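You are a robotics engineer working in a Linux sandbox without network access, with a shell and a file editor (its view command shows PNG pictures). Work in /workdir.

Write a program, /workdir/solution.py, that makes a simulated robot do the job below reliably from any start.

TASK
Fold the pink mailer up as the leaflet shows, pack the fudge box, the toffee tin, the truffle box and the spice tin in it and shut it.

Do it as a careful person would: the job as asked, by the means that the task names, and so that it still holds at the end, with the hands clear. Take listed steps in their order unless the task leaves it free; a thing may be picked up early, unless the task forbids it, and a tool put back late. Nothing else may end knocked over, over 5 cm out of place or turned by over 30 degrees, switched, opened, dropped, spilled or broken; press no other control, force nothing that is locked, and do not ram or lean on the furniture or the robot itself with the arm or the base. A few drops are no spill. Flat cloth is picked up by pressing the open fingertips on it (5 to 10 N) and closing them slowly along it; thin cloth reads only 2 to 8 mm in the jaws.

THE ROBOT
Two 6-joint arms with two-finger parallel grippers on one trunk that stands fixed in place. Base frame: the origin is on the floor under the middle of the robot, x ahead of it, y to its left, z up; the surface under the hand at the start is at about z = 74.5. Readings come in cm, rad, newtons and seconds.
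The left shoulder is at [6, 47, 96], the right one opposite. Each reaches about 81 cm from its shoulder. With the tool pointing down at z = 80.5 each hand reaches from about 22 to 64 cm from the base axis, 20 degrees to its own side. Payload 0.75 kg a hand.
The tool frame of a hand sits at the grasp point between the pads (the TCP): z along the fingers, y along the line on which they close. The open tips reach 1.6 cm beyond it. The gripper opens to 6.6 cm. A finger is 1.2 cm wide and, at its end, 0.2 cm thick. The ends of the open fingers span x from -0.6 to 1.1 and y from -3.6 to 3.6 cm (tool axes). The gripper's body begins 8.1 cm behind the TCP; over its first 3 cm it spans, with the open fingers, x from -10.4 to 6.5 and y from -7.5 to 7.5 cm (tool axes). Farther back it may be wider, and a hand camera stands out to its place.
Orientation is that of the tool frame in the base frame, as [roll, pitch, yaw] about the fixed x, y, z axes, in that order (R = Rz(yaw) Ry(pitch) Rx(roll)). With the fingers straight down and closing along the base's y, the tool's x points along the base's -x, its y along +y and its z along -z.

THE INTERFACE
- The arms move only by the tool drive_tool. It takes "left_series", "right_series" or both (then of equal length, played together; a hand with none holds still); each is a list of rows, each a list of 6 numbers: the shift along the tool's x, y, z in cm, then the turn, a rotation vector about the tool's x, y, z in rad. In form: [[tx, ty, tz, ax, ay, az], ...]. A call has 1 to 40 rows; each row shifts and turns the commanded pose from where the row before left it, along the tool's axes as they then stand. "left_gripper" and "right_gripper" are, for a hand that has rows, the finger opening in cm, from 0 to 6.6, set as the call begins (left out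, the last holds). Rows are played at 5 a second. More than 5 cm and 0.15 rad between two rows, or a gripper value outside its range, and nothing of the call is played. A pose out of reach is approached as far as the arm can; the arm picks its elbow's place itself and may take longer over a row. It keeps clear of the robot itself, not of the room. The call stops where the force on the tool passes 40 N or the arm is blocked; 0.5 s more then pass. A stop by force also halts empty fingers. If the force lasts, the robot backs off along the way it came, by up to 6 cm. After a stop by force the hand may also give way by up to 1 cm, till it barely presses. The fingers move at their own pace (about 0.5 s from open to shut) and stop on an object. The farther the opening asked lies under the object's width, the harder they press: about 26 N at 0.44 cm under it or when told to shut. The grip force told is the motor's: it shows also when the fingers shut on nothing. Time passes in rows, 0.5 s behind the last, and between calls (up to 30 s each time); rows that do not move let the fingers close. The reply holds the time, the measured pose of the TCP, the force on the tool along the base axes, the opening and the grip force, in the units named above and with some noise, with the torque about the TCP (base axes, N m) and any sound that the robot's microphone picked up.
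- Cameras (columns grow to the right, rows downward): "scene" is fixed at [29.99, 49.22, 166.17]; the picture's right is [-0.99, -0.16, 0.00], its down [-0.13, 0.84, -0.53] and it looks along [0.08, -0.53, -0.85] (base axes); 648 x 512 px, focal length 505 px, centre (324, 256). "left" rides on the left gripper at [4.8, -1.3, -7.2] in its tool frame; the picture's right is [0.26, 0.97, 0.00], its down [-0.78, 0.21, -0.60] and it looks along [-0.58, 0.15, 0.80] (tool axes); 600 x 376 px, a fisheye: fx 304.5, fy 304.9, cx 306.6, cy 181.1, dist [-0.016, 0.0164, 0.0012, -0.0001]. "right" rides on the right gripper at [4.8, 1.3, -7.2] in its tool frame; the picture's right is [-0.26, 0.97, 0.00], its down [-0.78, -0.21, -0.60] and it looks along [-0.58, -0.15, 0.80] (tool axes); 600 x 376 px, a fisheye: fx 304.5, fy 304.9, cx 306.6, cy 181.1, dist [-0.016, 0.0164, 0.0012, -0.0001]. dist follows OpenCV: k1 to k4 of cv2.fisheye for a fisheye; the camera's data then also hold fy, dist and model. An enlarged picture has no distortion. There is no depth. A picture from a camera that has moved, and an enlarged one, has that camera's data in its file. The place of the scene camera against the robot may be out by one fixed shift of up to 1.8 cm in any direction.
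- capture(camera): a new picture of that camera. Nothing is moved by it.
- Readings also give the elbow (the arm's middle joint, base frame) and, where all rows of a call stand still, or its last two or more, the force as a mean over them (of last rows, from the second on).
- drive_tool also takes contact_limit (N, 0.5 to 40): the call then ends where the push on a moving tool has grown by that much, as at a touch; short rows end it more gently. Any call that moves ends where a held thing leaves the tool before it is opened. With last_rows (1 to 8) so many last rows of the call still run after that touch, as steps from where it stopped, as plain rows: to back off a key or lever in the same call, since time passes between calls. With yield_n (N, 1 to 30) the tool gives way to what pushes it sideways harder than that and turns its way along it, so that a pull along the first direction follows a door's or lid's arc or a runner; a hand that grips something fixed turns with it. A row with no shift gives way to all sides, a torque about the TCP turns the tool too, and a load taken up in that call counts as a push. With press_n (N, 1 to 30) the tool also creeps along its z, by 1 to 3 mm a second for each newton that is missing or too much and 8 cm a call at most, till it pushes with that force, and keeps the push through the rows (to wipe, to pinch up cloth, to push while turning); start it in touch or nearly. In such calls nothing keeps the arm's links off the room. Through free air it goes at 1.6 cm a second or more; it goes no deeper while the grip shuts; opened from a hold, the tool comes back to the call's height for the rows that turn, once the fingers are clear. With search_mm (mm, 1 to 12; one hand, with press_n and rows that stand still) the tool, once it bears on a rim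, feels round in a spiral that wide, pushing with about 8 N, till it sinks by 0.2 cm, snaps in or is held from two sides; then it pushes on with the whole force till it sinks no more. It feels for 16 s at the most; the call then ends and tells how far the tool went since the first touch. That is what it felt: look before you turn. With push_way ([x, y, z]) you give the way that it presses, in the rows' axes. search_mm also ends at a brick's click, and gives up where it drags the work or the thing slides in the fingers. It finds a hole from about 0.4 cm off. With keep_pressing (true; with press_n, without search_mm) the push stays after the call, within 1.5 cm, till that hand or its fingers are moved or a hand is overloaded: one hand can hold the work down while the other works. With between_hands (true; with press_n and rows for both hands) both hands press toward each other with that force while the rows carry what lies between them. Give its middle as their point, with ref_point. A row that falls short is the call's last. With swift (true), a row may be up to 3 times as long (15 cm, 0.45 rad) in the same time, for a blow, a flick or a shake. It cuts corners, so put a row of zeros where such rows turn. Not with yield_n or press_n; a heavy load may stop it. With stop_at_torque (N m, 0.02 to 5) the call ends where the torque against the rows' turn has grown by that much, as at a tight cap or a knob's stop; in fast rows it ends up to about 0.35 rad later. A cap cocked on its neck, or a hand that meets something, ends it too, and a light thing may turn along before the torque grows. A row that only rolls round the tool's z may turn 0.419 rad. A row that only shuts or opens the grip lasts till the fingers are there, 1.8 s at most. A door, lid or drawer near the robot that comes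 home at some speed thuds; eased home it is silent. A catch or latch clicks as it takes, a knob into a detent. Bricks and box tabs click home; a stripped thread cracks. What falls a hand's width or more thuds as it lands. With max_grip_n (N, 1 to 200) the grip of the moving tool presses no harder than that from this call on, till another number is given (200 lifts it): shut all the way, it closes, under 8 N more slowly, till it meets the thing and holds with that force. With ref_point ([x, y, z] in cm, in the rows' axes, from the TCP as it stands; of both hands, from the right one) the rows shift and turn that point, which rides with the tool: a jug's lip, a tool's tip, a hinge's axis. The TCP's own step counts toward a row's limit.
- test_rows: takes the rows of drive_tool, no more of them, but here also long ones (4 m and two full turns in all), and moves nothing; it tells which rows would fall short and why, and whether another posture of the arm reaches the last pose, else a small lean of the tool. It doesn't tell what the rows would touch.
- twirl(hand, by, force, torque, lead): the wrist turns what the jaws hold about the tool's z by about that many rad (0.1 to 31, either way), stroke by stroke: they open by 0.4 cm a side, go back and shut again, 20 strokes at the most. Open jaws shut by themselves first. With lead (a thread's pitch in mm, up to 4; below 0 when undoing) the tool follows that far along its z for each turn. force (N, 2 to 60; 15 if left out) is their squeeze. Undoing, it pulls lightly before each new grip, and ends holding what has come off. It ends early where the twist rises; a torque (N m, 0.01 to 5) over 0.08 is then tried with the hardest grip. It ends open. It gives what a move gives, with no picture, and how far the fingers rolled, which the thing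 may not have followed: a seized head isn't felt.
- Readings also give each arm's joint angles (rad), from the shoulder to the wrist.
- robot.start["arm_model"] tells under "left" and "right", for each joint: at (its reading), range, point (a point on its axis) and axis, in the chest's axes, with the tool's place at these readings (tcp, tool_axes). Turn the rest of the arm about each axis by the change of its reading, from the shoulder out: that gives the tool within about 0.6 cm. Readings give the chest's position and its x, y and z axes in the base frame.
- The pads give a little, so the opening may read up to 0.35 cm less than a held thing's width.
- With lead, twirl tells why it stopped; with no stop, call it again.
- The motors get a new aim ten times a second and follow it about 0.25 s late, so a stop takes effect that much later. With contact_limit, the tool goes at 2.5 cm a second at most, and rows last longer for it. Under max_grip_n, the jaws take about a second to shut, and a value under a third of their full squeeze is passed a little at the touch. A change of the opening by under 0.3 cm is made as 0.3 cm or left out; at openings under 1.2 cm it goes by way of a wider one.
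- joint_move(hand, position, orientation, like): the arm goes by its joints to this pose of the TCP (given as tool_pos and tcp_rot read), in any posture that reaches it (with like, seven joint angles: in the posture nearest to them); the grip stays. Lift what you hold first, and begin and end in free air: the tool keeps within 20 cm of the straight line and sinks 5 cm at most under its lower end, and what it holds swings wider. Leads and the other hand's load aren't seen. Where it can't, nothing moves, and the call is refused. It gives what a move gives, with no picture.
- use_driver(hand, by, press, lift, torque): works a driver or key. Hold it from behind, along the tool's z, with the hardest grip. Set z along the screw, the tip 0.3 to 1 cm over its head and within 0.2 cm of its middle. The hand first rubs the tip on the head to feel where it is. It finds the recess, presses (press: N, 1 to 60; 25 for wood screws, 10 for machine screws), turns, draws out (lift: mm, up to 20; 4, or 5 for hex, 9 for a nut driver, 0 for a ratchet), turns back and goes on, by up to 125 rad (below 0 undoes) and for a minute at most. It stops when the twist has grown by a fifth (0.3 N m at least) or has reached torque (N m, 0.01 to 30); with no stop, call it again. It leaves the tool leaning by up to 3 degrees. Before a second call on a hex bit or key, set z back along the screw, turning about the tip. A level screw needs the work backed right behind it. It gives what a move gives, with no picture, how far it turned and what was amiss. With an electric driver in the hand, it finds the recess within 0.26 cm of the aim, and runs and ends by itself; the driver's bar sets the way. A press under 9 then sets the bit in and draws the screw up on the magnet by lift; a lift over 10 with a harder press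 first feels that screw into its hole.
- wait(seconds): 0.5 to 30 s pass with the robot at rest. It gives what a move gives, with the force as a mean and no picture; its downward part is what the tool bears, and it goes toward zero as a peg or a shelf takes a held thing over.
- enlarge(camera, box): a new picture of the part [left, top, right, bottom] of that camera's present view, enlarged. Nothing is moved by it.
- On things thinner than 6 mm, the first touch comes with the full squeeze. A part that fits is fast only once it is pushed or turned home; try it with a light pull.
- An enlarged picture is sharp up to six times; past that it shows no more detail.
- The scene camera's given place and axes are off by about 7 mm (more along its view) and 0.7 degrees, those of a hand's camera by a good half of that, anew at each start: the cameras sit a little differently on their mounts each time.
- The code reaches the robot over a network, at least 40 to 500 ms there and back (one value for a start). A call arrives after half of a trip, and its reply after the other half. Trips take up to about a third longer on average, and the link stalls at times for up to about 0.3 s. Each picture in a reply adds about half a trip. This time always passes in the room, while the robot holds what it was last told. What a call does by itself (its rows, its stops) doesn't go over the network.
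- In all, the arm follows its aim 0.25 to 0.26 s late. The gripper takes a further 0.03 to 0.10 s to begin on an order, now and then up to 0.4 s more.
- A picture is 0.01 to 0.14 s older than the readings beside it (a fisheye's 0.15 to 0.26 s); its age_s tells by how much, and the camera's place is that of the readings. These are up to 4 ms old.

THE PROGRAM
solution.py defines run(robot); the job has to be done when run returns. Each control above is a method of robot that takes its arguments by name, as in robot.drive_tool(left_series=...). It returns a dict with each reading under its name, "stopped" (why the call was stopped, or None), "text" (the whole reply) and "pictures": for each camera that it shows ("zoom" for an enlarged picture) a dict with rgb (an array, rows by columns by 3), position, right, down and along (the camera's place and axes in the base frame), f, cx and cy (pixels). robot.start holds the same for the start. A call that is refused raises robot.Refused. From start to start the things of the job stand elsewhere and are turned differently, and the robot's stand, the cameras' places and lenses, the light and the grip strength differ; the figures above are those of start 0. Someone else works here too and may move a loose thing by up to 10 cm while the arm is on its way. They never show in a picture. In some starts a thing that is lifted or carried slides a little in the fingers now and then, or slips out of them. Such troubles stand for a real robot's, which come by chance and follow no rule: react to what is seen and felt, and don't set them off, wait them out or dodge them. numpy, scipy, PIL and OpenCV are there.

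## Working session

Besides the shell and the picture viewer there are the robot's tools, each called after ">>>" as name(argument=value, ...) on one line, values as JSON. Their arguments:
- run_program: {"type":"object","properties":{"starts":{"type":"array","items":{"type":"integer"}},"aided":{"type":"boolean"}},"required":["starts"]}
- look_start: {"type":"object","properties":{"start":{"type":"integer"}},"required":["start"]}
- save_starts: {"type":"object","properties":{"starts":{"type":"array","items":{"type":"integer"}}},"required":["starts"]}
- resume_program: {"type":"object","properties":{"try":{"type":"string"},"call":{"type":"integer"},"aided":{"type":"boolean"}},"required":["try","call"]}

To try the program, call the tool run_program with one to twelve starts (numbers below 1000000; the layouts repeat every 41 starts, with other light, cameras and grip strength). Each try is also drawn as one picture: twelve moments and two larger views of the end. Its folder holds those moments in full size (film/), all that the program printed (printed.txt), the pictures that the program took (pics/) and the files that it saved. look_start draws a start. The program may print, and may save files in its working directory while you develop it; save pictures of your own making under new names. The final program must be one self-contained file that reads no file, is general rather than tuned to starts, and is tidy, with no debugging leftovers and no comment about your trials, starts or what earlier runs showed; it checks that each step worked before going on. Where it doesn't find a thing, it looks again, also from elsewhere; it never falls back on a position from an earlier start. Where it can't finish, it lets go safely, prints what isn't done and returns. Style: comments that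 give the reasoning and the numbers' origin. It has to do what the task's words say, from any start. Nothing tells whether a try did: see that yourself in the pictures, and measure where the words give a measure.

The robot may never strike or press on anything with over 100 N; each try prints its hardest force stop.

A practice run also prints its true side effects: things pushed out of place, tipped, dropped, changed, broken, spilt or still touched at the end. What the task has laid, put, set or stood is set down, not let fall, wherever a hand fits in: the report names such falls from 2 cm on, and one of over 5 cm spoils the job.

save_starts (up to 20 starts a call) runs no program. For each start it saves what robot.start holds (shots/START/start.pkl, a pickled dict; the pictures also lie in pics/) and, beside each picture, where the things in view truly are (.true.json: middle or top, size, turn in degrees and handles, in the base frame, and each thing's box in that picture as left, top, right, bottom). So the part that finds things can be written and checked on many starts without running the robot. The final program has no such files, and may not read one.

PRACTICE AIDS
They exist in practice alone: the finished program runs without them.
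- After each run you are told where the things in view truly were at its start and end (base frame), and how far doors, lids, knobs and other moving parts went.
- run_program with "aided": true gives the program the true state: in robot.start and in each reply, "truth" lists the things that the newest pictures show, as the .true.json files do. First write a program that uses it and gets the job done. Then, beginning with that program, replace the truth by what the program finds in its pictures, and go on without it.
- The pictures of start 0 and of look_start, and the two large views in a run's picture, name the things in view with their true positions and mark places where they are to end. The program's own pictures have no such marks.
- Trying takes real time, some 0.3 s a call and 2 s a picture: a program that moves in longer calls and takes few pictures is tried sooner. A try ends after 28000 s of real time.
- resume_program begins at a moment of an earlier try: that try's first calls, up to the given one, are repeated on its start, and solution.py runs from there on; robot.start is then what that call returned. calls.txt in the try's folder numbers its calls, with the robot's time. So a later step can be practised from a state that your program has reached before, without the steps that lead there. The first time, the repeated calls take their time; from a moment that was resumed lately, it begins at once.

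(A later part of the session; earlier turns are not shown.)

View /workdir/runs/002_start1/film.png

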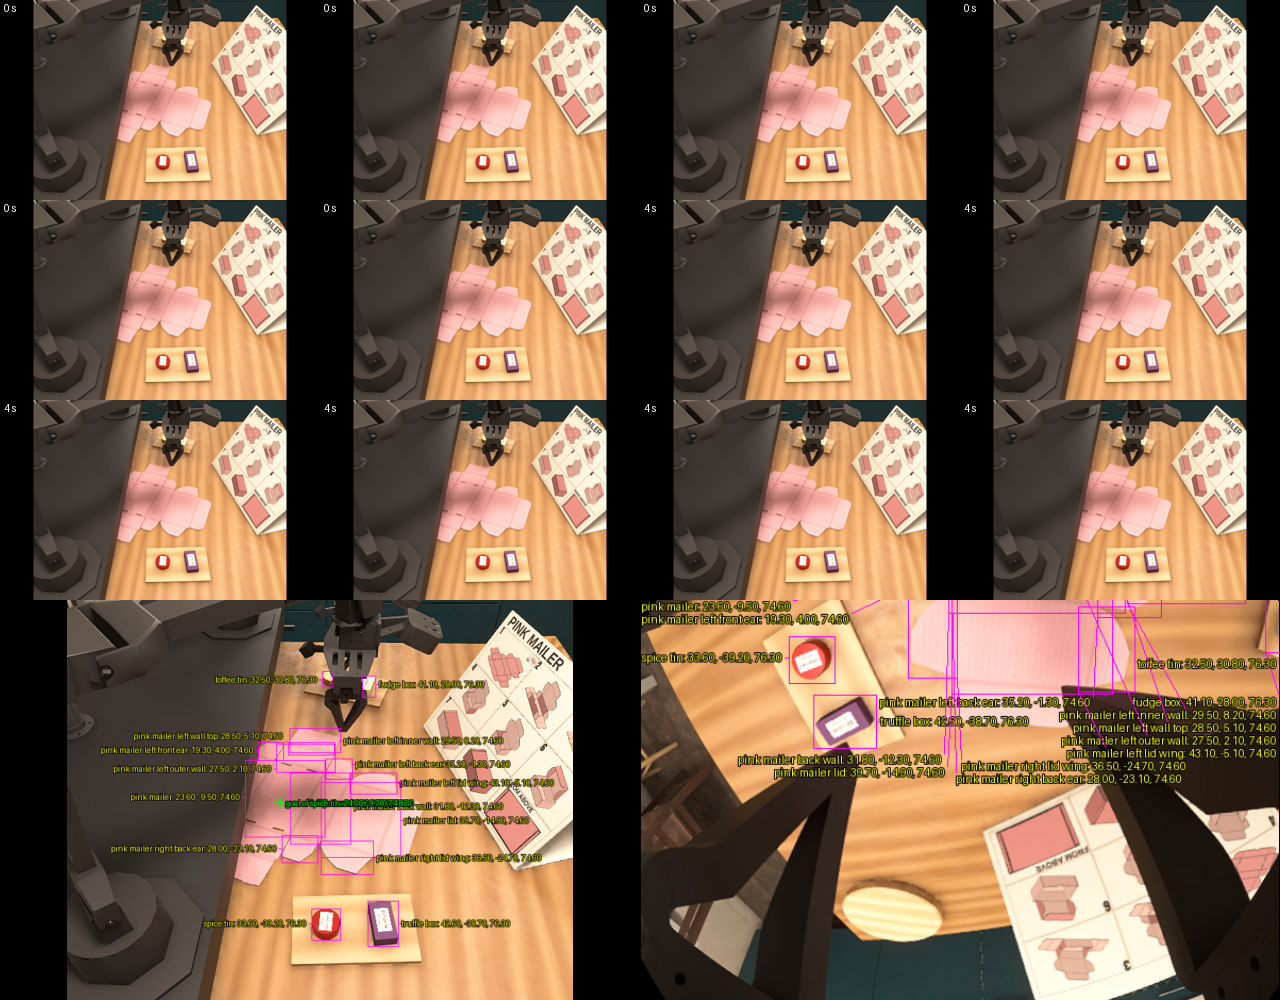

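```bash
cd /workdir; python3 - <<'E'
import cv2, numpy as np
s=[cv2.imread(f'/workdir/runs/002_start1/pics/{i:03d}_zoom.png') for i in (3,4,5,6,7,8)]
cv2.imwrite(f'/workdir/pics/a.png',np.vstack([np.hstack(s[:3]),np.hstack(s[3:])]))
E
```

```text
(no output)
```

View /workdir/pics/a.png

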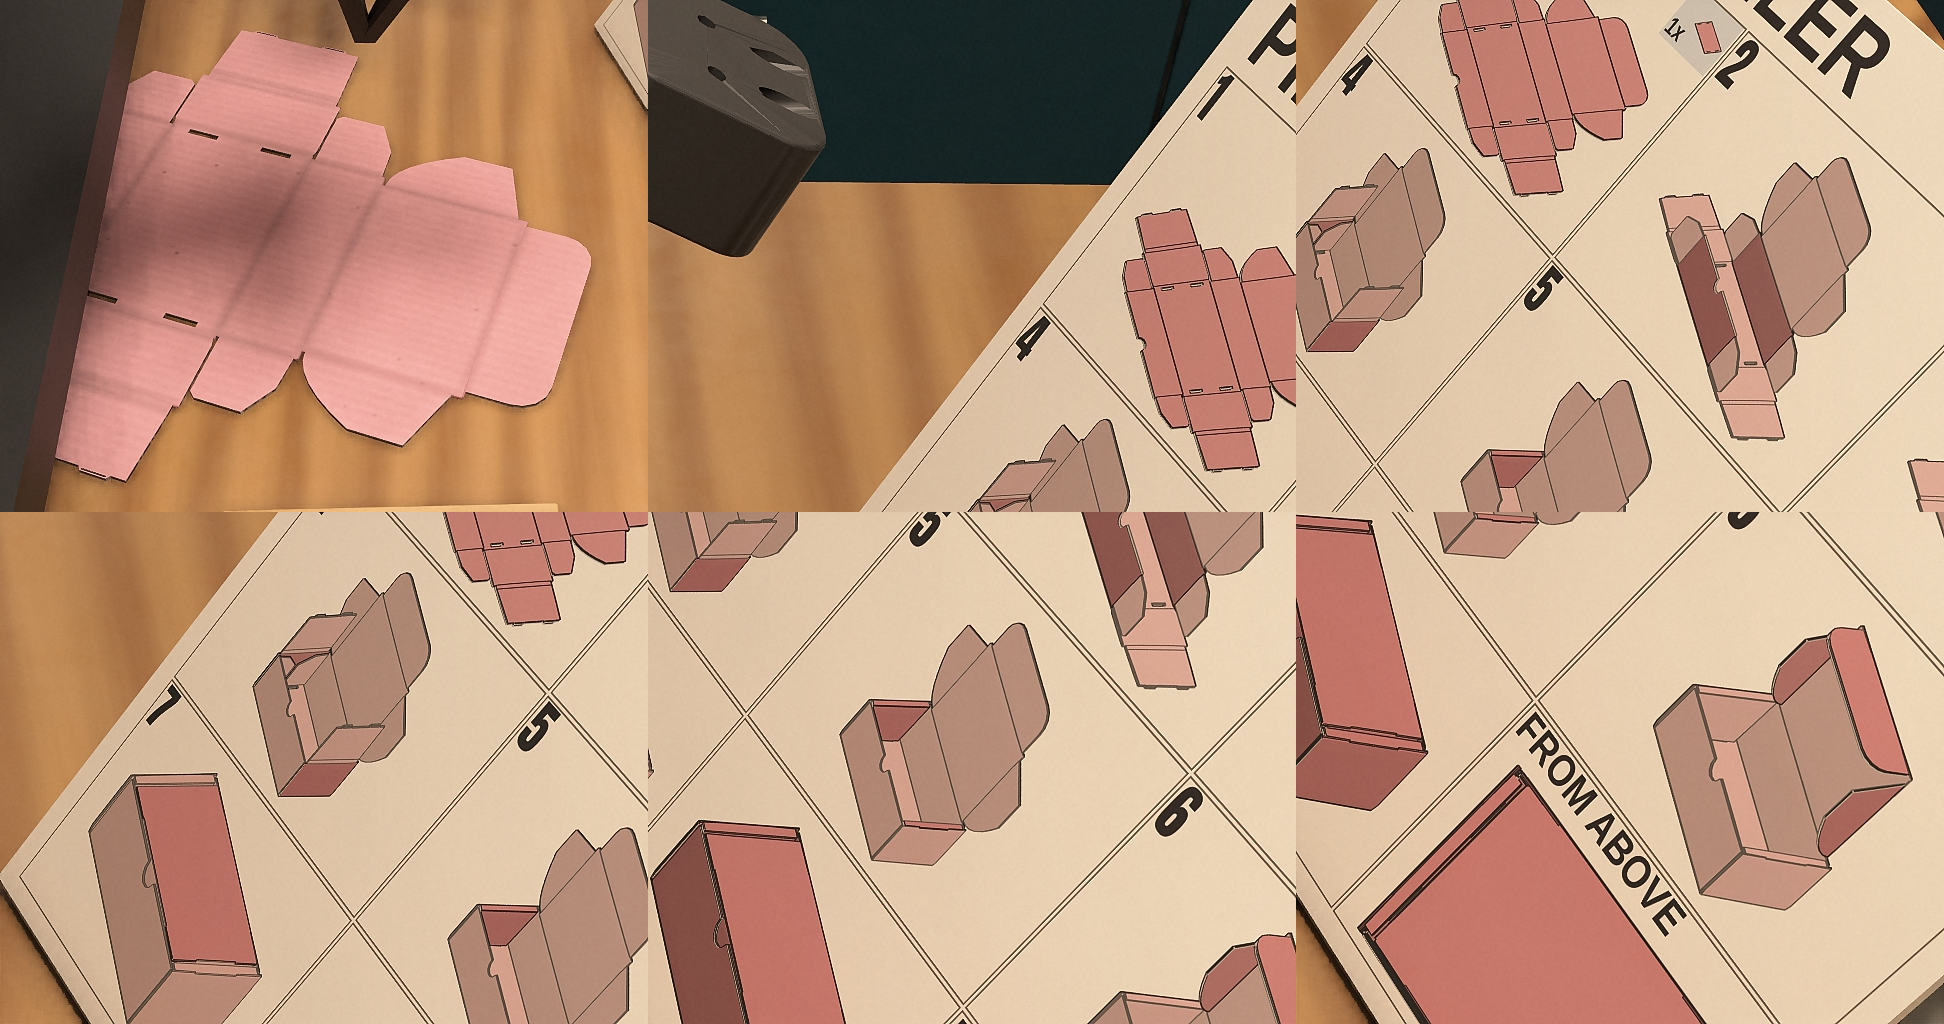

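```bash
cd /workdir; mkdir -p tools; cat > tools/ut.py <<'E'
import numpy as np, cv2, json, pickle
def cam(p):
    d=json.load(open(p)) if isinstance(p,str) else p
    return d
def proj(c,P):
    P=np.atleast_2d(P)-np.array(c['position']); R=np.array([c['right'],c['down'],c['along']])
    q=P@R.T
    if c.get('model')=='fisheye':
        r=np.hypot(q[:,0],q[:,1]); th=np.arctan2(r,q[:,2]); k=c['dist']
        td=th*(1+k[0]*th**2+k[1]*th**4+k[2]*th**6+k[3]*th**8); s=td/np.maximum(r,1e-9)
        return np.c_[c['cx']+c['f']*q[:,0]*s,c['cy']+c['fy']*q[:,1]*s]
    return np.c_[c['cx']+c['f']*q[:,0]/q[:,2],c['cy']+c['f']*q[:,1]/q[:,2]]
def ortho(c,im,x0,x1,y0,y1,z,s):
    xs=np.arange(x1,x0,-1/s); ys=np.arange(y1,y0,-1/s)
    X,Y=np.meshgrid(xs,ys,indexing='ij')
    p=proj(c,np.c_[X.ravel(),Y.ravel(),np.full(X.size,z)]).astype(np.float32)
    return cv2.remap(im,p[:,0].reshape(X.shape)-.5,p[:,1].reshape(X.shape)-.5,cv2.INTER_LINEAR)
E
python3 - <<'E'
import sys; sys.path.insert(0,'tools')
from ut import *
o=[]
for i in range(20):
    c=cam(f'shots/{i}/pics/000_scene.json'); im=cv2.imread(f'shots/{i}/pics/000_scene.png')
    print(i,c['position'],c['along'],c['f'])
    a=ortho(c,im,0,90,-65,65,74.5,3.7)
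    for x in range(0,90,10): cv2.line(a,(0,int((90-x)*3.7)),(15,int((90-x)*3.7)),(0,255,0),1)
    cv2.putText(a,str(i),(20,20),0,.7,(0,255,0),2)
    o.append(a)
cv2.imwrite('pics/a.png',np.vstack([np.hstack(o[k:k+4]) for k in range(0,20,4)]))
E
```

```text
0 [29.99, 49.22, 166.17] [0.0841, -0.5266, -0.846] 504.9
1 [34.7, -76.9, 146.68] [-0.0309, 0.6922, -0.7211] 620.2
2 [1.5, -84.62, 133.58] [0.3427, 0.7533, -0.5614] 664.1
3 [31.51, 80.21, 144.97] [0.174, -0.7394, -0.6504] 514.0
4 [-4.33, -75.4, 192.88] [0.3531, 0.5097, -0.7846] 703.4
5 [43.91, -83.84, 142.41] [-0.0955, 0.7237, -0.6835] 560.2
6 [-102.29, -124.43, 202.57] [0.6704, 0.5324, -0.5168] 703.4
7 [23.96, 65.06, 136.28] [0.1283, -0.7925, -0.5963] 629.6
8 [17.79, -79.18, 142.32] [0.2536, 0.7322, -0.6321] 606.1
9 [-91.4, -112.36, 228.16] [0.5917, 0.4851, -0.6439] 703.4
10 [3.98, -1.37, 179.33] [0.2682, -0.0548, -0.9618] 500.5
11 [-2.24, -51.96, 155.1] [0.4219, 0.5475, -0.7227] 533.9
12 [6.67, 4.73, 179.65] [0.2289, 0.0461, -0.9724] 536.1
13 [-38.34, -75.44, 216.72] [0.4389, 0.4765, -0.7618] 703.4
14 [1.76, -55.88, 164.82] [0.3047, 0.4834, -0.8207] 490.7
15 [32.43, -90.17, 140.31] [-0.0206, 0.7747, -0.632] 567.4
16 [-18.32, -119.96, 186.11] [0.3413, 0.7236, -0.6] 703.4
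17 [11.35, 71.39, 135.9] [0.3165, -0.7193, -0.6184] 675.3
18 [31.18, -73.32, 148.53] [0.0702, 0.695, -0.7155] 548.6
19 [-24.24, -48.16, 146.59] [0.6131, 0.5158, -0.5984] 640.1
```

View /workdir/pics/a.png

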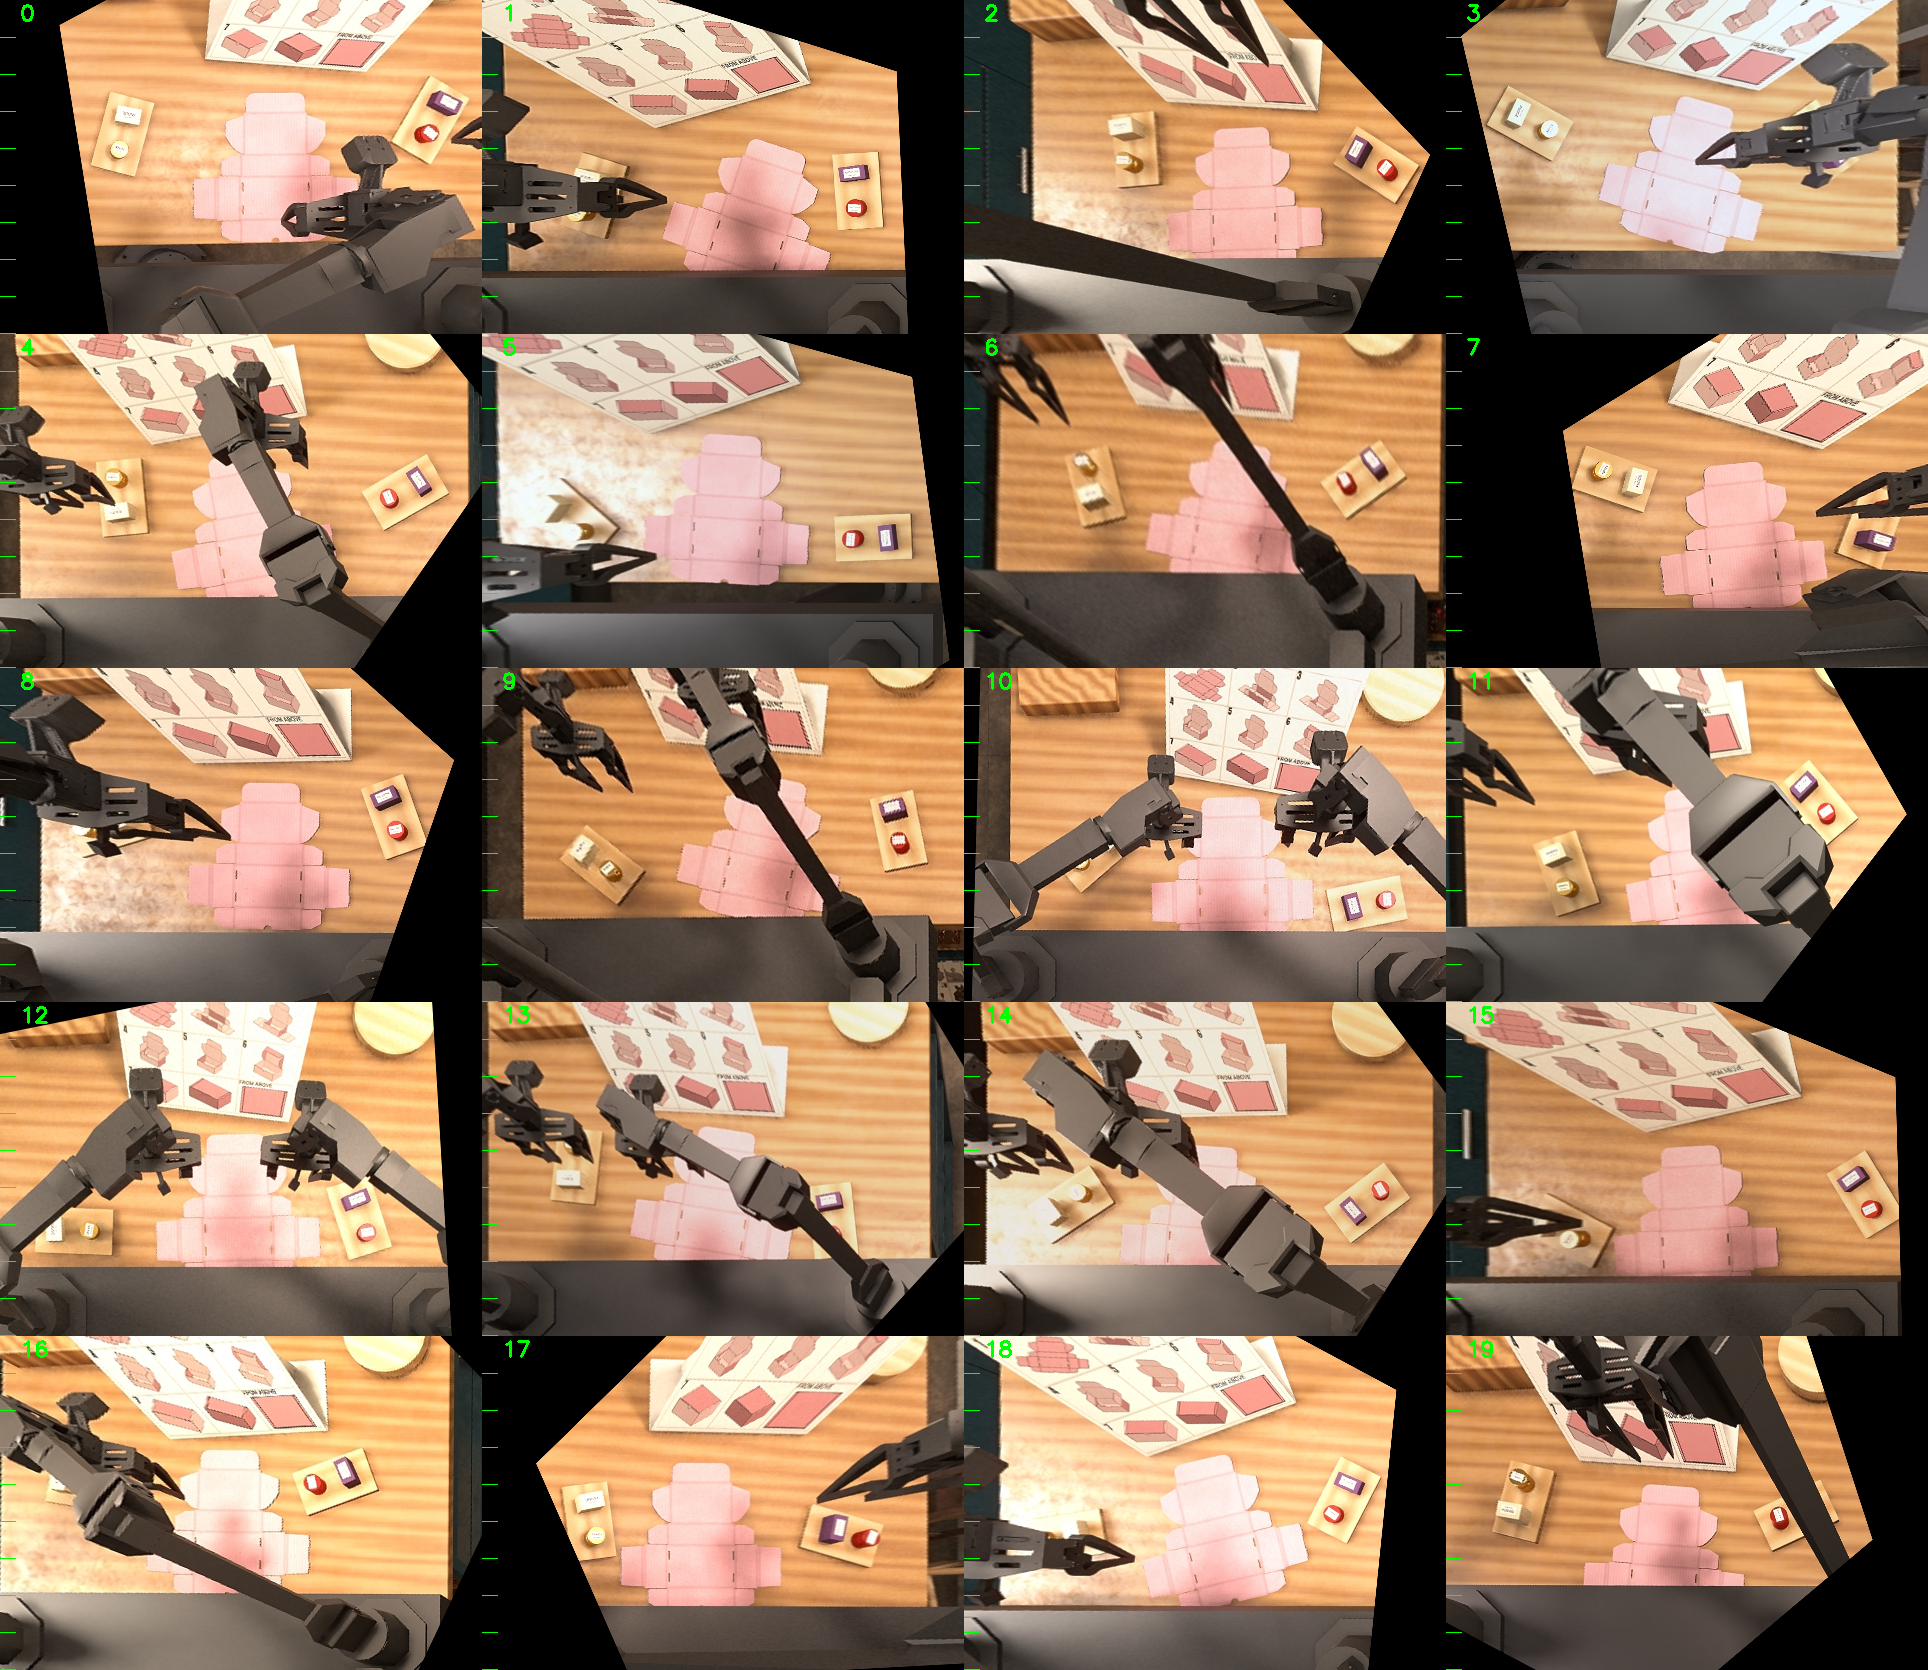

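```bash
cd /workdir; cat > solution.py <<'E'
import numpy as np, json, os, time
from scipy.spatial.transform import Rotation as Rot
def run(robot):
    print(os.getcwd(), os.listdir('.'), os.path.exists('/workdir/tools'))
    def show(r,tag):
        print(tag, r['clock'], r['left_tool_pos'], r['left_tcp_rot'], r['left_wrist_force'], r.get('left_mean force'), r['stopped'], round(time.time()-t0,1))
    t0=time.time()
    show(robot.start,'start')
    Z=[0]*6
    for i in range(3): show(robot.drive_tool(left_series=[Z]*2),'zero')
    show(robot.drive_tool(left_series=[[-2,0,0,0,0,0]]*3+[Z],left_gripper=0),'x-6')
    for i in range(3): show(robot.drive_tool(left_series=[Z]*2),'zero')
    for i in range(5): show(robot.drive_tool(left_series=[[0,0.2,0,0,0,0],Z]),'y.2')
    for i in range(5): show(robot.drive_tool(left_series=[[0,-0.2,0,0,0,0],Z]),'y-.2')
    show(robot.drive_tool(left_series=[[0,0,3,0,0,0]]*8+[Z]),'down24')
    robot.capture(camera='scene'); robot.capture(camera='left')
    r=robot.drive_tool(left_series=[[0,0,.5,0,0,0]]*20,contact_limit=5); show(r,'touch'); print(r['text'])
    for i in range(3): show(robot.drive_tool(left_series=[Z]*2),'zero')
    for i in range(6): show(robot.drive_tool(left_series=[[0,0,.3,0,0,0],Z,Z]),'z.3')
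    r=robot.capture(camera='scene'); robot.capture(camera='left')
    r=robot.enlarge(camera='scene',box=[270,170,420,290])
    for i in range(10): show(robot.drive_tool(left_series=[[0,0,-.3,0,0,0],Z,Z]),'z-.3')
    print(robot.test_rows(left_series=[[0,-30,0,0,0,0]])['text'])
    print(r['truth'])
E
```

```text
(no output)
```

>>> run_program(starts=[0], aided=true)

```text
start 0: the program ran to its end; ended at 50 s after 44 calls; force stops 0; side effects: none; picture: runs/003_start0/film.png
truly, at the start (base frame, cm): pink mailer middle [33.8, -8.0, 74.6], turned -91.0 degrees; fudge box middle [55.5, 30.8, 76.3], turned 78.0 degrees; pink mailer inside top [34.2, -8.0, 74.8], turned -91.0 degrees; toffee tin middle [46.9, 33.2, 76.3], turned 67.0 degrees; truffle box middle [57.4, -50.8, 76.3], turned 63.0 degrees; spice tin middle [49.7, -46.2, 76.3], turned 52.0 degrees; pink mailer right back ear middle [42.1, -19.6, 74.6], turned to 0.0 degrees (shut 90.0, open 0.0); pink mailer right inner wall middle [33.6, -26.7, 74.6], turned to 0.0 degrees (shut 90.0, open 0.0); pink mailer right wall top middle [33.7, -23.5, 74.6], turned to 0.0 degrees (shut 90.0, open 0.0); pink mailer right outer wall middle [33.7, -20.3, 74.6], turned to -0.0 degrees (shut 90.0, open 0.0); pink mailer right lid wing middle [50.8, -18.5, 74.6], turned to 0.0 degrees (shut 90.0, open 0.0); pink mailer left front ear middle [25.5, 3.6, 74.6], turned to -0.0 degrees (shut 90.0, open 0.0); pink mailer left wall top middle [34.0, 7.5, 74.6], turned to 0.0 degrees (shut 90.0, open 0.0); pink mailer left outer wall middle [33.9, 4.2, 74.6], turned to -0.0 degrees (shut 90.0, open 0.0); pink mailer left inner wall middle [34.0, 10.7, 74.6], turned to 0.0 degrees (shut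 90.0, open 0.0); pink mailer left back ear middle [42.4, 3.4, 74.6], turned to 0.0 degrees (shut 90.0, open 0.0)
truly, at the end (base frame, cm): pink mailer middle [34.0, -8.2, 74.7], turned -91.0 degrees; fudge box middle [55.5, 30.8, 76.3], turned 78.0 degrees; pink mailer inside top [34.4, -8.2, 74.8], turned -91.0 degrees; toffee tin middle [46.9, 33.2, 76.3], turned 67.0 degrees; truffle box middle [57.4, -50.8, 76.3], turned 63.0 degrees; spice tin middle [49.7, -46.2, 76.3], turned 52.0 degrees; pink mailer left wall top middle [34.1, 7.3, 74.7], turned to 0.3 degrees (shut 90.0, open 0.0); pink mailer left outer wall middle [34.1, 4.0, 74.7], turned to -0.0 degrees (shut 90.0, open 0.0); pink mailer left inner wall middle [34.1, 10.5, 74.7], turned to -0.0 degrees (shut 90.0, open 0.0); pink mailer left back ear middle [42.5, 3.2, 74.7], turned to 0.0 degrees (shut 90.0, open 0.0); pink mailer left front ear middle [25.7, 3.4, 74.7], turned to 0.0 degrees (shut 90.0, open 0.0); pink mailer back wall middle [42.5, -8.3, 74.7], turned to -0.0 degrees (shut 90.0, open 0.0); pink mailer front wall middle [25.4, -8.1, 74.7], turned to 0.0 degrees (shut 90.0, open 0.0); pink mailer left lid wing middle [51.1, 1.9, 74.7], turned to 0.0 degrees (shut 90.0, open 0.0); pink mailer lid middle [50.9, -8.4, 74.6], turned to 0.0 degrees (shut 90.0, open 0.0); pink mailer right outer wall middle [33.8, -20.5, 74.7], turned to 0.0 degrees (shut 90.0, open 0.0)
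truly, parts that move: pink mailer right back ear turns from 90 (shut) to 0 (open) degrees: 0 at the start, 0 to 0 on the way, 0 at the end; pink mailer right inner wall turns from 90 (shut) to 0 (open) degrees: 0 at the start, 0 to 0 on the way, 0 at the end; pink mailer right wall top turns from 90 (shut) to 0 (open) degrees: 0 at the start, 0 to 0 on the way, 0 at the end; pink mailer right outer wall turns from 90 (shut) to 0 (open) degrees: -0 at the start, -0 to -0 on the way, 0 at the end; pink mailer right lid wing turns from 90 (shut) to 0 (open) degrees: 0 at the start, 0 to 0 on the way, 0 at the end; pink mailer left front ear turns from 90 (shut) to 0 (open) degrees: -0 at the start, -0 to -0 on the way, 0 at the end; pink mailer left wall top turns from 90 (shut) to 0 (open) degrees: 0 at the start, 0 to 0.3 on the way, 0.3 at the end; pink mailer left outer wall turns from 90 (shut) to 0 (open) degrees: -0 at the start, -0 to -0 on the way, -0 at the end
76.3], 'size': [6.2, 4.0, 2.0], 'yaw': 78.0, 'tilt': 0, 'foot_top_z': [75.3, 77.3]}, {'name': 'pink mailer inside', 'top': [34.4, -8.3, 74.8], 'size': [14.2, 8.6], 'yaw': -91.0}, {'name': 'toffee tin', 'centre': [46.9, 33.2, 76.3], 'size': [4.6, 4.6, 2.0], 'yaw': 67.0, 'tilt': 0, 'foot_top_z': [75.3, 77.3]}, {'name': 'truffle box', 'centre': [57.4, -50.8, 76.3], 'size': [6.6, 3.6, 2.1], 'yaw': 63.0, 'tilt': 0, 'foot_top_z': [75.3, 77.4]}, {'name': 'spice tin', 'centre': [49.7, -46.2, 76.3], 'size': [4.6, 4.6, 2.0], 'yaw': 52.0, 'tilt': 0, 'foot_top_z': [75.3, 77.3]}, {'name': 'pink mailer left wall top', 'centre': [34.2, 7.1, 74.6], 'moves': 'turns', 'axis': [1.0, -0.01, 0.0], 'pivot': [34.2, 6.8, 74.6], 'now': 0.3, 'shut_open': [90.0, 0.0]}, {'name': 'pink mailer left outer wall', 'centre': [34.2, 3.9, 74.6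], 'moves': 'turns', 'axis': [1.0, -0.01, 0.0], 'pivot': [34.1, 1.0, 74.7], 'now': -0.0, 'shut_open': [90.0, 0.0]}, {'name': 'pink mailer left inner wall', 'centre': [34.2, 10.3, 74.7], 'handles': [[34.3, 12.4, 74.7]], 'moves': 'turns', 'axis': [1.0, -0.01, 0.0], 'pivot': [34.2, 7.5, 74.6], 'now': -0.0, 'shut_open': [90.0, 0.0]}, {'name': 'pink mailer left back ear', 'centre': [42.6, 3.1, 74.7], 'handles': [[42.2, 5.0, 74.7]], 'moves': 'turns', 'axis': [1.0, -0.01, 0.0], 'pivot': [42.8, 0.6, 74.7], 'now': 0.0, 'shut_open': [90.0, 0.0]}, {'name': 'pink mailer left front ear', 'centre': [25.7, 3.2, 74.7], 'handles': [[26.2, 5.2, 74.7]], 'moves': 'turns', 'axis': [1.0, -0.01, 0.0], 'pivot': [25.5, 0.7, 74.7], 'now': 0.0, 'shut_open': [90.0, 0.0]}, {'name': 'pink mailer back wall', 'centre': [42.6, -8.4, 74.7], 'moves': 'turns', 'axis': [-0.01, -1.0, 0.0], 'pivot': [39.7, -8.4, 74.7], 'now': -0.0, 'shut_open': [90.0, 0.0]}, {'name': 'pink mailer left lid wing', 'centre': [51.2, 1.8, 74.7], 'handles': [[52.4, 3.8, 74.7]], 'moves': 'turns', 'axis': [1.0, -0.01, 0.0], 'pivot': [50.9, -0.3, 74.7], 'now': 0.0, 'shut_open': [90.0, 0.0]}, {'name': 'pink mailer front wall', 'centre': [25.5, -8.2, 74.7], 'moves': 'turns', 'axis': [0.01, 1.0, 0.0], 'pivot': [28.4, -8.3, 74.6], 'now': 0.0, 'shut_open': [90.0, 0.0]}, {'name': 'pink mailer lid', 'centre': [51.0, -8.5, 74.7], 'moves': 'turns', 'axis': [-0.01, -1.0, 0.0], 'pivot': [45.5, -8.5, 74.6], 'now': 0.0, 'shut_open': [90.0, 0.0]}, {'name': 'pink mailer right outer wall', 'centre': [33.9, -20.6, 74.7], 'moves': 'turns', 'axis': [-1.0, 0.01, 0.0], 'pivot': [33.9, -17.7, 74.7], 'now': 0.0, 'shut_open': [90.0, 0.0]}]
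```

```bash
cd /workdir; d=$(ls -d runs/* | tail -1); cut -c1-900 $d/printed.txt; ls $d/pics
```

```text
/workdir/runs/003_start0 ['.link', 'solution.py', 'printed.txt', 'pics'] True
start 0.0 [28.35, 6.15, 105.6] [3.13, -0.007, 3.141] [0.3, -0.2, 0.1] None None 0.0
zero 1.1 [28.35, 6.15, 105.54] [3.13, -0.007, 3.141] [4.8, -9.2, 5.7] [4.49, -9.06, 5.75] None 0.7
zero 2.1 [28.35, 6.16, 105.52] [3.13, -0.007, 3.141] [4.5, -8.6, 5.4] [4.36, -9.08, 5.64] None 1.3
zero 3.2 [28.35, 6.16, 105.51] [3.13, -0.007, 3.141] [4.7, -8.2, 4.4] [4.3, -8.0, 4.93] None 2.0
x-6 4.7 [34.24, 6.14, 105.97] [3.135, -0.005, 3.14] [-8.4, 12.5, -6.3] None None 3.0
zero 5.8 [34.27, 6.15, 105.96] [3.135, -0.005, 3.14] [-1.3, 0.7, 2.5] [-1.0, 0.28, 2.0] None 3.6
zero 6.9 [34.28, 6.15, 105.94] [3.135, -0.005, -3.142] [-0.2, 0.7, 1.3] [-1.19, 0.61, 1.68] None 4.4
zero 8.0 [34.29, 6.15, 105.93] [3.135, -0.005, -3.142] [-1.8, 0.9, 1.2] [-1.26, 0.94, 1.68] None 5.0
y.2 9.0 [34.32, 6.21, 105.54] [3.129, -0.009, 3.14] [6.3, -11.0, 8.1] None None 5.7
y.2 10.1 [34.37, 6.35, 104.93] [3.119, -0.015, 3.14] [10.4, -15.7, 7.4] None None 6.3
y.2 11.2 [34.46, 6.47, 104.64] [3.115, -0.019, 3.14] [12.5, -17.8, 8.1] None None 6.9
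y.2 12.3 [34.43, 6.67, 104.41] [3.112, -0.021, -3.141] [13.4, -19.3, 8.5] None None 7.7
y.2 13.4 [34.4, 6.84, 104.48] [3.112, -0.021, -3.141] [12.8, -18.9, 7.6] None None 8.3
y-.2 14.5 [34.4, 6.85, 104.5] [3.112, -0.021, -3.141] [4.8, -7.4, 0.1] None None 8.9
y-.2 15.6 [34.48, 6.77, 104.82] [3.119, -0.016, 3.142] [-5.3, 7.6, -7.2] None None 9.5
y-.2 16.6 [34.41, 6.66, 105.13] [3.124, -0.012, -3.142] [-6.3, 9.9, -8.3] None None 10.1
y-.2 17.7 [34.44, 6.55, 105.64] [3.133, -0.005, -3.141] [-10.0, 14.6, -8.8] None None 10.9
y-.2 18.8 [34.34, 6.47, 105.96] [3.137, -0.004, 3.14] [-11.4, 17.0, -8.2] None None 11.5
down24 21.2 [34.44, 6.14, 82.32] [-3.141, 0.0, 3.14] [2.1, -2.2, 4.0] None None 12.9
touch 25.2 [34.36, 6.21, 76.46] [3.14, -0.002, 3.14] [-3.6, 4.2, -0.5] None stopped in row 14 (left hand): the force on the tool changed by as much as was asked; the commanded pose now lies on the row's line, as far along as the tool got 16.9
clock: 25.2
left_tool_pos: [34.36, 6.21, 76.46]
left_tcp_rot: [3.14, -0.002, 3.14]
left_wrist_force: [-3.6, 4.2, -0.5]
left_torque: [-0.3, -0.21, -0.03]
left_opening: 0.0
left_gripper_force: 20.3
left_joint angles: [0.963, 0.764, 0.0, 1.412, 0.002, 0.967, 0.96]
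left_elbow: [20.29, 26.4, 113.51]
right_tool_pos: [43.0, -27.78, 102.56]
right_tcp_rot: [-3.14, -0.012, -3.14]
right_wrist_force: [-1.4, -0.9, -0.2]
right_torque: [-0.01, -0.09, 0.0]
right_opening: 6.59
right_gripper_force: 0.1
right_joint angles: [0.476, 0.206, 0.0, 1.417, 0.003, 1.531, 0.475]
right_elbow: [16.6, -41.5, 124.1]
left joints allow a turn about the tool's z of: [4.014, -2.094]
chest position: [-0.01, 0.01, 96.0]
chest axes: [[1.0, 0.0, 0.0], [0.0, 1.0, 0.0], [0.0, 0.0, 1.0]]
stopped in row 14 (left hand): the force on the tool changed by as much as was asked; the commanded pose now lies on the row's line, as far along as the tool got
zero 26.3 [34.34, 6.22, 76.47] [3.14, -0.002, 3.14] [-2.2, 4.0, -0.5] [-2.99, 4.21, -0.46] None 17.7
zero 27.4 [34.34, 6.22, 76.47] [3.14, -0.002, 3.14] [-2.0, 3.6, -0.6] [-2.23, 3.82, 0.0] None 18.3
zero 28.4 [34.34, 6.21, 76.48] [3.14, -0.002, 3.14] [-1.5, 3.0, -0.1] [-1.74, 3.12, -0.13] None 19.1
z.3 29.7 [34.35, 6.2, 76.48] [3.14, -0.002, 3.14] [-3.5, 4.2, 2.4] [-3.27, 4.52, 1.91] None 19.8
z.3 31.0 [34.4, 6.13, 76.45] [-3.14, 0.0, 3.14] [-5.0, 6.1, 5.9] [-4.53, 5.85, 5.31] None 21.0
z.3 32.3 [34.43, 6.08, 76.45] [-3.138, 0.002, 3.14] [-2.4, 4.7, 9.7] [-2.91, 3.82, 8.81] None 22.7
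z.3 33.6 [34.46, 6.01, 76.43] [-3.137, 0.004, 3.14] [-4.3, 4.1, 12.8] [-3.06, 5.34, 12.33] None 25.0
z.3 34.9 [34.5, 5.97, 76.42] [-3.133, 0.005, 3.14] [-7.4, 9.7, 14.9] [-6.67, 9.41, 15.52] None 27.1
z.3 36.2 [34.56, 5.89, 76.42] [-3.129, 0.009, 3.14] [-6.9, 9.3, 18.3] [-7.87, 11.65, 18.66] None 29.0
z-.3 38.3 [34.57, 5.87, 76.43] [-3.129, 0.009, 3.14] [-7.2, 9.6, 14.4] [-6.63, 10.51, 14.65] None 33.4
z-.3 39.5 [34.57, 5.86, 76.43] [-3.129, 0.009, 3.14] [-5.7, 9.8, 10.8] [-5.99, 9.53, 10.81] None 35.0
z-.3 40.8 [34.57, 5.87, 76.43] [-3.129, 0.009, 3.14] [-0.5, 0.4, 6.9] [-0.86, 1.77, 7.47] None 36.7
z-.3 42.1 [34.57, 5.87, 76.44] [-3.129, 0.009, 3.14] [-0.1, 0.3, 3.0] [0.94, -0.6, 3.59] None 38.4
z-.3 43.4 [34.49, 6.01, 76.45] [-3.136, 0.003, 3.14] [-0.6, 0.6, 1.4] [-0.4, 0.47, 0.72] None 40.3
z-.3 44.7 [34.4, 6.14, 76.45] [3.14, -0.002, 3.14] [-0.6, 0.7, -1.1] [-0.97, 0.8, -0.18] None 42.0
z-.3 46.0 [34.33, 6.24, 76.44] [3.135, -0.005, 3.14] [0.0, -1.6, -1.8] [0.58, -1.09, -2.34] None 43.1
z-.3 47.2 [34.23, 6.4, 76.47] [3.128, -0.01, 3.14] [-0.5, -0.1, -3.1] [0.6, -2.08, -3.47] None 43.9
z-.3 48.5 [34.21, 6.44, 76.5] [3.126, -0.012, 3.14] [1.4, -2.3, -4.2] [1.69, -2.77, -4.41] None 44.8
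z-.3 49.8 [34.18, 6.5, 76.53] [3.122, -0.012, 3.14] [5.5, -7.3, -6.0] [4.4, -6.86, -6.09] None 45.6
left hand would fall short: row 1 (row 1: joint 2 at its end (1 is at the shoulder); short by 17.5 cm and 0.0 rad; no clear posture reaches the last pose from here)
[{'name': 'pink mailer', 'centre': [34.0, -8.3, 74.7], 'size': [18.6, 11.3, 0.3], 'yaw': -91.0, 'tilt': 0, 'foot_top_z': [74.5, 74.8]}, {'name': 'fudge box', 'centre': [55.5, 30.8, 76.3], 'size': [6.2, 4.0, 2.0], 'yaw': 78.0, 'tilt': 0, 'foot_top_z': [75.3, 77.3]}, {'name': 'pink mailer inside', 'top': [34.4, -8.3, 74.8], 'size': [14.2, 8.6], 'yaw': -91.0}, {'name': 'toffee tin', 'centre': [46.9, 33.2, 76.3], 'size': [4.6, 4.6, 2.0], 'yaw': 67.0, 'tilt': 0, 'foot_top_z': [75.3, 77.3]}, {'name': 'truffle box', 'centre': [57.4, -50.8, 76.3], 'size': [6.6, 3.6, 2.1], 'yaw': 63.0, 'tilt': 0, 'foot_top_z': [75.3, 77.4]}, {'name': 'spice tin', 'centre': [49.7, -46.2, 76.3], 'size': [4.6, 4.6, 2.0], 'yaw': 52.0, 'tilt': 0, 'foot_top_z': [75.3, 77.3]}, {'name': 'pink mailer left wall top', 'centre': [34.2, 7.1, 74.6], 'moves': 'turns', 'axis': [1.0, -0.01, 0.0], 'pivot': [34.2, 6.8, 74.6], 'now'
000_left.json
000_left.png
000_right.json
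000_right.png
000_scene.json
000_scene.png
022_scene.json
022_scene.png
023_left.json
023_left.png
036_scene.json
036_scene.png
037_left.json
037_left.png
038_zoom.json
038_zoom.png
```

```bash
cd /workdir; cat > tools/mont.py <<'E'
import sys, cv2, numpy as np, glob, os
# usage: mont.py run cols scale patterns...   (run: 'last' or number)
run=sys.argv[1]; cols=int(sys.argv[2]); sc=float(sys.argv[3])
ds=sorted(glob.glob('/workdir/runs/*'))
d=ds[-1] if run=='last' else [x for x in ds if os.path.basename(x).startswith(run)][-1]
fs=[]
for p in sys.argv[4:]: fs+=sorted(glob.glob(f'{d}/pics/{p}*.png')) or sorted(glob.glob(f'{d}/{p}*.png'))
ims=[]
for f in fs:
    a=cv2.imread(f); a=cv2.resize(a,None,fx=sc,fy=sc,interpolation=cv2.INTER_AREA if sc<1 else cv2.INTER_CUBIC)
    cv2.putText(a,os.path.basename(f)[:-4],(3,14),0,.5,(0,255,0),1); ims.append(a)
rows=[]
for k in range(0,len(ims),cols):
    r=ims[k:k+cols]; h=max(a.shape[0] for a in r)
    rows.append(np.hstack([np.pad(a,((0,h-a.shape[0]),(0,0),(0,0))) for a in r]))
w=max(r.shape[1] for r in rows)
cv2.imwrite('/workdir/pics/a.png',np.vstack([np.pad(r,((0,0),(0,w-r.shape[1]),(0,0))) for r in rows]))
print(d,len(ims))
E
python3 tools/mont.py last 2 1 023 037 036 038
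```

```text
/workdir/runs/003_start0 4
```

View /workdir/pics/a.png

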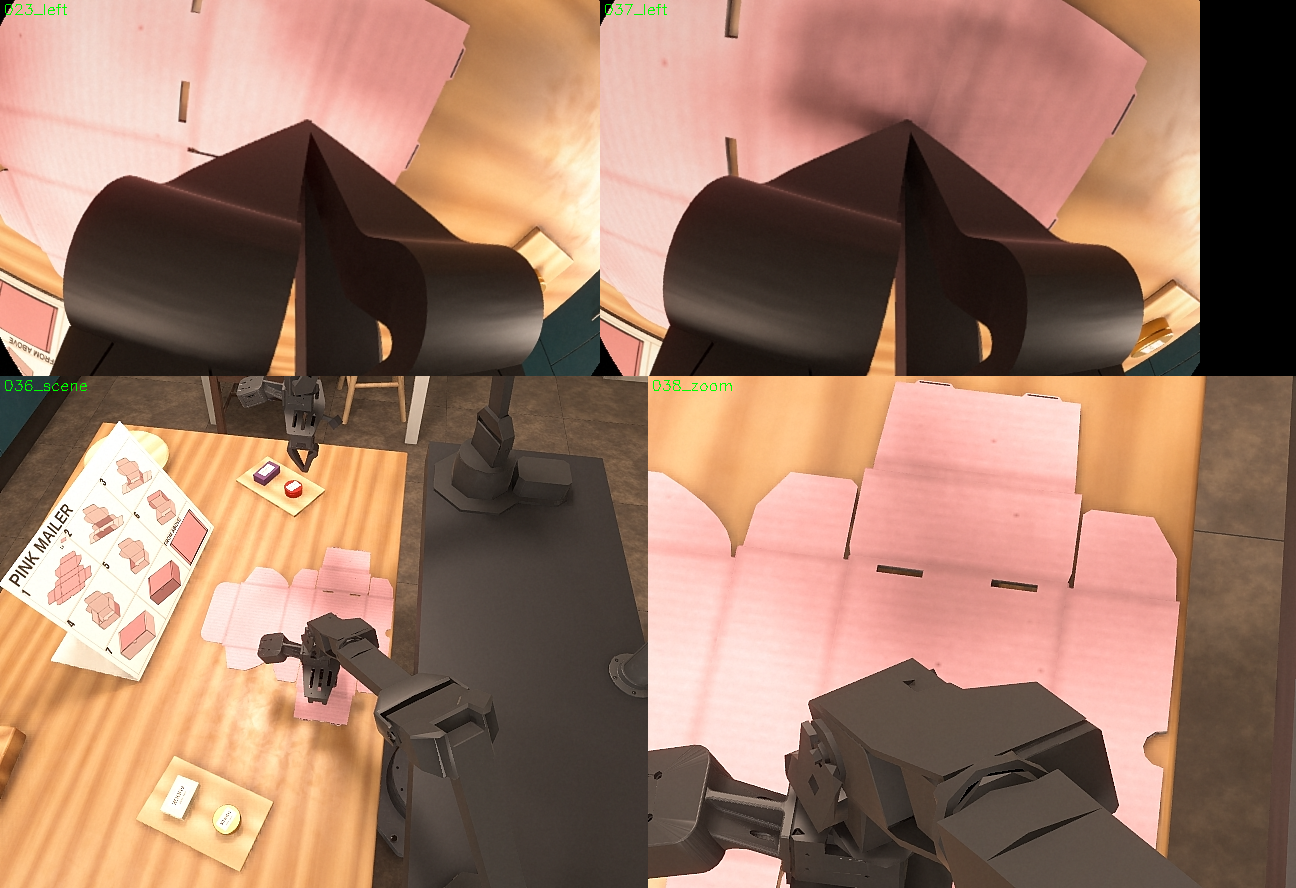

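```bash
cd /workdir; mkdir -p dev; cat > dev/lib.py <<'E'
import numpy as np, json, os, time, cv2, pickle
from scipy.spatial.transform import Rotation as Rot
np.set_printoptions(precision=2,suppress=True,linewidth=160)
def unit(v):
    v=np.asarray(v,float); return v/np.linalg.norm(v)
def axes(z,x=None,y=None):
    z=unit(z)
    if x is not None:
        x=unit(np.asarray(x,float)-z*np.dot(x,z)); y=np.cross(z,x)
    else:
        y=unit(np.asarray(y,float)-z*np.dot(y,z)); x=np.cross(y,z)
    return np.c_[x,y,z]
def rot(axis,deg): return Rot.from_rotvec(unit(axis)*np.radians(deg)).as_matrix()
def project(c,P):
    q=(np.atleast_2d(P)-np.array(c['position']))@np.array([c['right'],c['down'],c['along']]).T
    if c.get('model')=='fisheye':
        r=np.hypot(q[:,0],q[:,1]); th=np.arctan2(r,q[:,2]); k=c['dist']
        s=th*(1+k[0]*th**2+k[1]*th**4+k[2]*th**6+k[3]*th**8)/np.maximum(r,1e-9)
        return np.c_[c['cx']+c['f']*q[:,0]*s,c['cy']+c['fy']*q[:,1]*s]
    return np.c_[c['cx']+c['f']*q[:,0]/q[:,2],c['cy']+c['f']*q[:,1]/q[:,2]]
class Bot:
    def __init__(s,robot):
        s.robot=robot; s.r=robot.start; s.cmd={h:s.pose(h) for h in('left','right')}
        s.scene=robot.start['pictures'].get('scene') or s.cap('scene')
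    def pose(s,h): return np.array(s.r[h+'_tool_pos']),Rot.from_euler('xyz',s.r[h+'_tcp_rot']).as_matrix()
    def force(s,h): return np.array(s.r.get(h+'_mean force',s.r[h+'_wrist_force']))
    def cap(s,c):
        r=s.robot.capture(camera=c); s.truth=r.get('truth'); return r['pictures'][c]
    def zoom(s,P,rad):
        p=project(s.scene,P)[0]; w=rad*s.scene['f']/np.linalg.norm(np.array(P)-s.scene['position'])
        b=[max(0,p[0]-w*1.26),max(0,p[1]-w),min(648,p[0]+w*1.26),min(512,p[1]+w)]
        r=s.robot.enlarge(camera='scene',box=[int(x) for x in b]); s.truth=r.get('truth'); return r['pictures']['zoom']
    def drive(s,paths,grip={},step=3.,turn=.12,hold=1,**kw):
        """paths: hand -> list of (p,R) way points, the same number for each hand"""
        poses={h:[] for h in paths}; n=len(next(iter(paths.values())))
        last=dict(s.cmd)
        for i in range(n):
            k=1
            for h in paths:
                p,R=paths[h][i]; p0,R0=last[h]
                k=max(k,int(np.ceil(max(np.linalg.norm(p-p0)/step,np.linalg.norm(Rot.from_matrix(R0.T@R).as_rotvec())/turn)-1e-6)))
            for h in paths:
                p,R=paths[h][i]; p=np.array(p,float); p0,R0=last[h]; w=Rot.from_matrix(R0.T@R).as_rotvec()
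                poses[h]+=[(p0+(p-p0)*j/k,R0@Rot.from_rotvec(w*j/k).as_matrix()) for j in range(1,k+1)]
                last[h]=(p,R)
        for h in paths: poses[h]+=[poses[h][-1]]*hold
        N=len(poses[h])
        for a in range(0,N,40):
            args=dict(kw)
            for h in paths:
                rows=[]; p0,R0=s.cmd[h]
                for p,R in poses[h][a:a+40]:
                    rows.append([float(x) for x in np.r_[R0.T@(p-p0),Rot.from_matrix(R0.T@R).as_rotvec()]]); p0,R0=p,R
                args[h+'_series']=rows
                if h in grip: args[h+'_gripper']=grip[h]
            s.r=s.robot.drive_tool(**args); s.truth=s.r.get('truth')
            if 'sound' in s.r['text'] or 'hear' in s.r['text']: print('   SOUND',[l for l in s.r['text'].split('\n') if 'sound' in l or 'hear' in l])
            if s.r['stopped']:
                import re
                m=re.search(r'row (\d+)',s.r['stopped']); i=a+int(m.group(1))-1 if m else min(N,a+40)-1
                if 'changed by as much' not in s.r['stopped']: print('   STOP',s.r['stopped'])
                for h in paths:
                    i=min(i,N-1); p,R=poses[h][i]; p0=poses[h][i-1][0] if i>a else s.cmd[h][0]
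                    d=p-p0
                    if np.linalg.norm(d)>1e-6:
                        d=unit(d); p=p+d*np.dot(s.pose(h)[0]-p,d)
                    s.cmd[h]=(p,R)
                return False
            for h in paths: s.cmd[h]=poses[h][min(N,a+40)-1]
        return True
    def go(s,h,p=None,R=None,grip=None,**kw):
        p=s.cmd[h][0] if p is None else np.array(p,float); R=s.cmd[h][1] if R is None else R
        return s.drive({h:[(p,R)]},{} if grip is None else {h:grip},**kw)
    def by(s,h,d,**kw): return s.go(h,s.cmd[h][0]+np.array(d,float),**kw)
    def show(s,h,tag=''):
        p,R=s.pose(h); print(f"{tag} t={s.r['clock']} {h} p={p} err={p-s.cmd[h][0]} rerr={np.degrees(Rot.from_matrix(R@s.cmd[h][1].T).as_rotvec())} F={s.force(h)} open={s.r[h+'_opening']}")
    def angles(s):
        o=[]
        for t in s.truth or []:
            if t['name']=='pink mailer': o.append(f"[{t['centre']} yaw {t['yaw']} tilt {t['tilt']}]")
            elif 'now' in t and abs(t['now'])>.5: o.append(''.join(w[0] for w in t['name'].split()[2:]).upper()+f"={t['now']}")
        return ' '.join(o)
E
cat > solution.py <<'E'
import sys; sys.path.insert(0,'/workdir/dev')
from lib import *
def run(robot):
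    b=Bot(robot)
    b.go('left',[45,45,100])
    P=np.array([32,-5,97.]); v=unit(P-b.scene['position'])
    z=unit(np.cross(v,[1,0,0])); z*=np.sign(-z[2]); z=-z if z[1]>0 and z[2]>0 else z
    print(z)
    z=unit(np.cross(v,[0,0,1])); z*=np.sign(z[0]); z=unit(z+0.5*np.cross(v,z)*np.sign(-np.cross(v,z)[2]))
    out=[]
    for R,g in ((axes(z,x=v),0),(axes(z,x=v),6.6),(axes(z,y=v),0)):
        b.go('right',P,R,grip=g,hold=3); b.show('right')
        for d,rad in ((3,6),(10,15)):
            c=b.zoom(P-d*z,rad); out.append((c,b.pose('right')))
    pickle.dump(out,open('/workdir/dev/grip.pkl','wb'))
E
```

```text
(no output)
```

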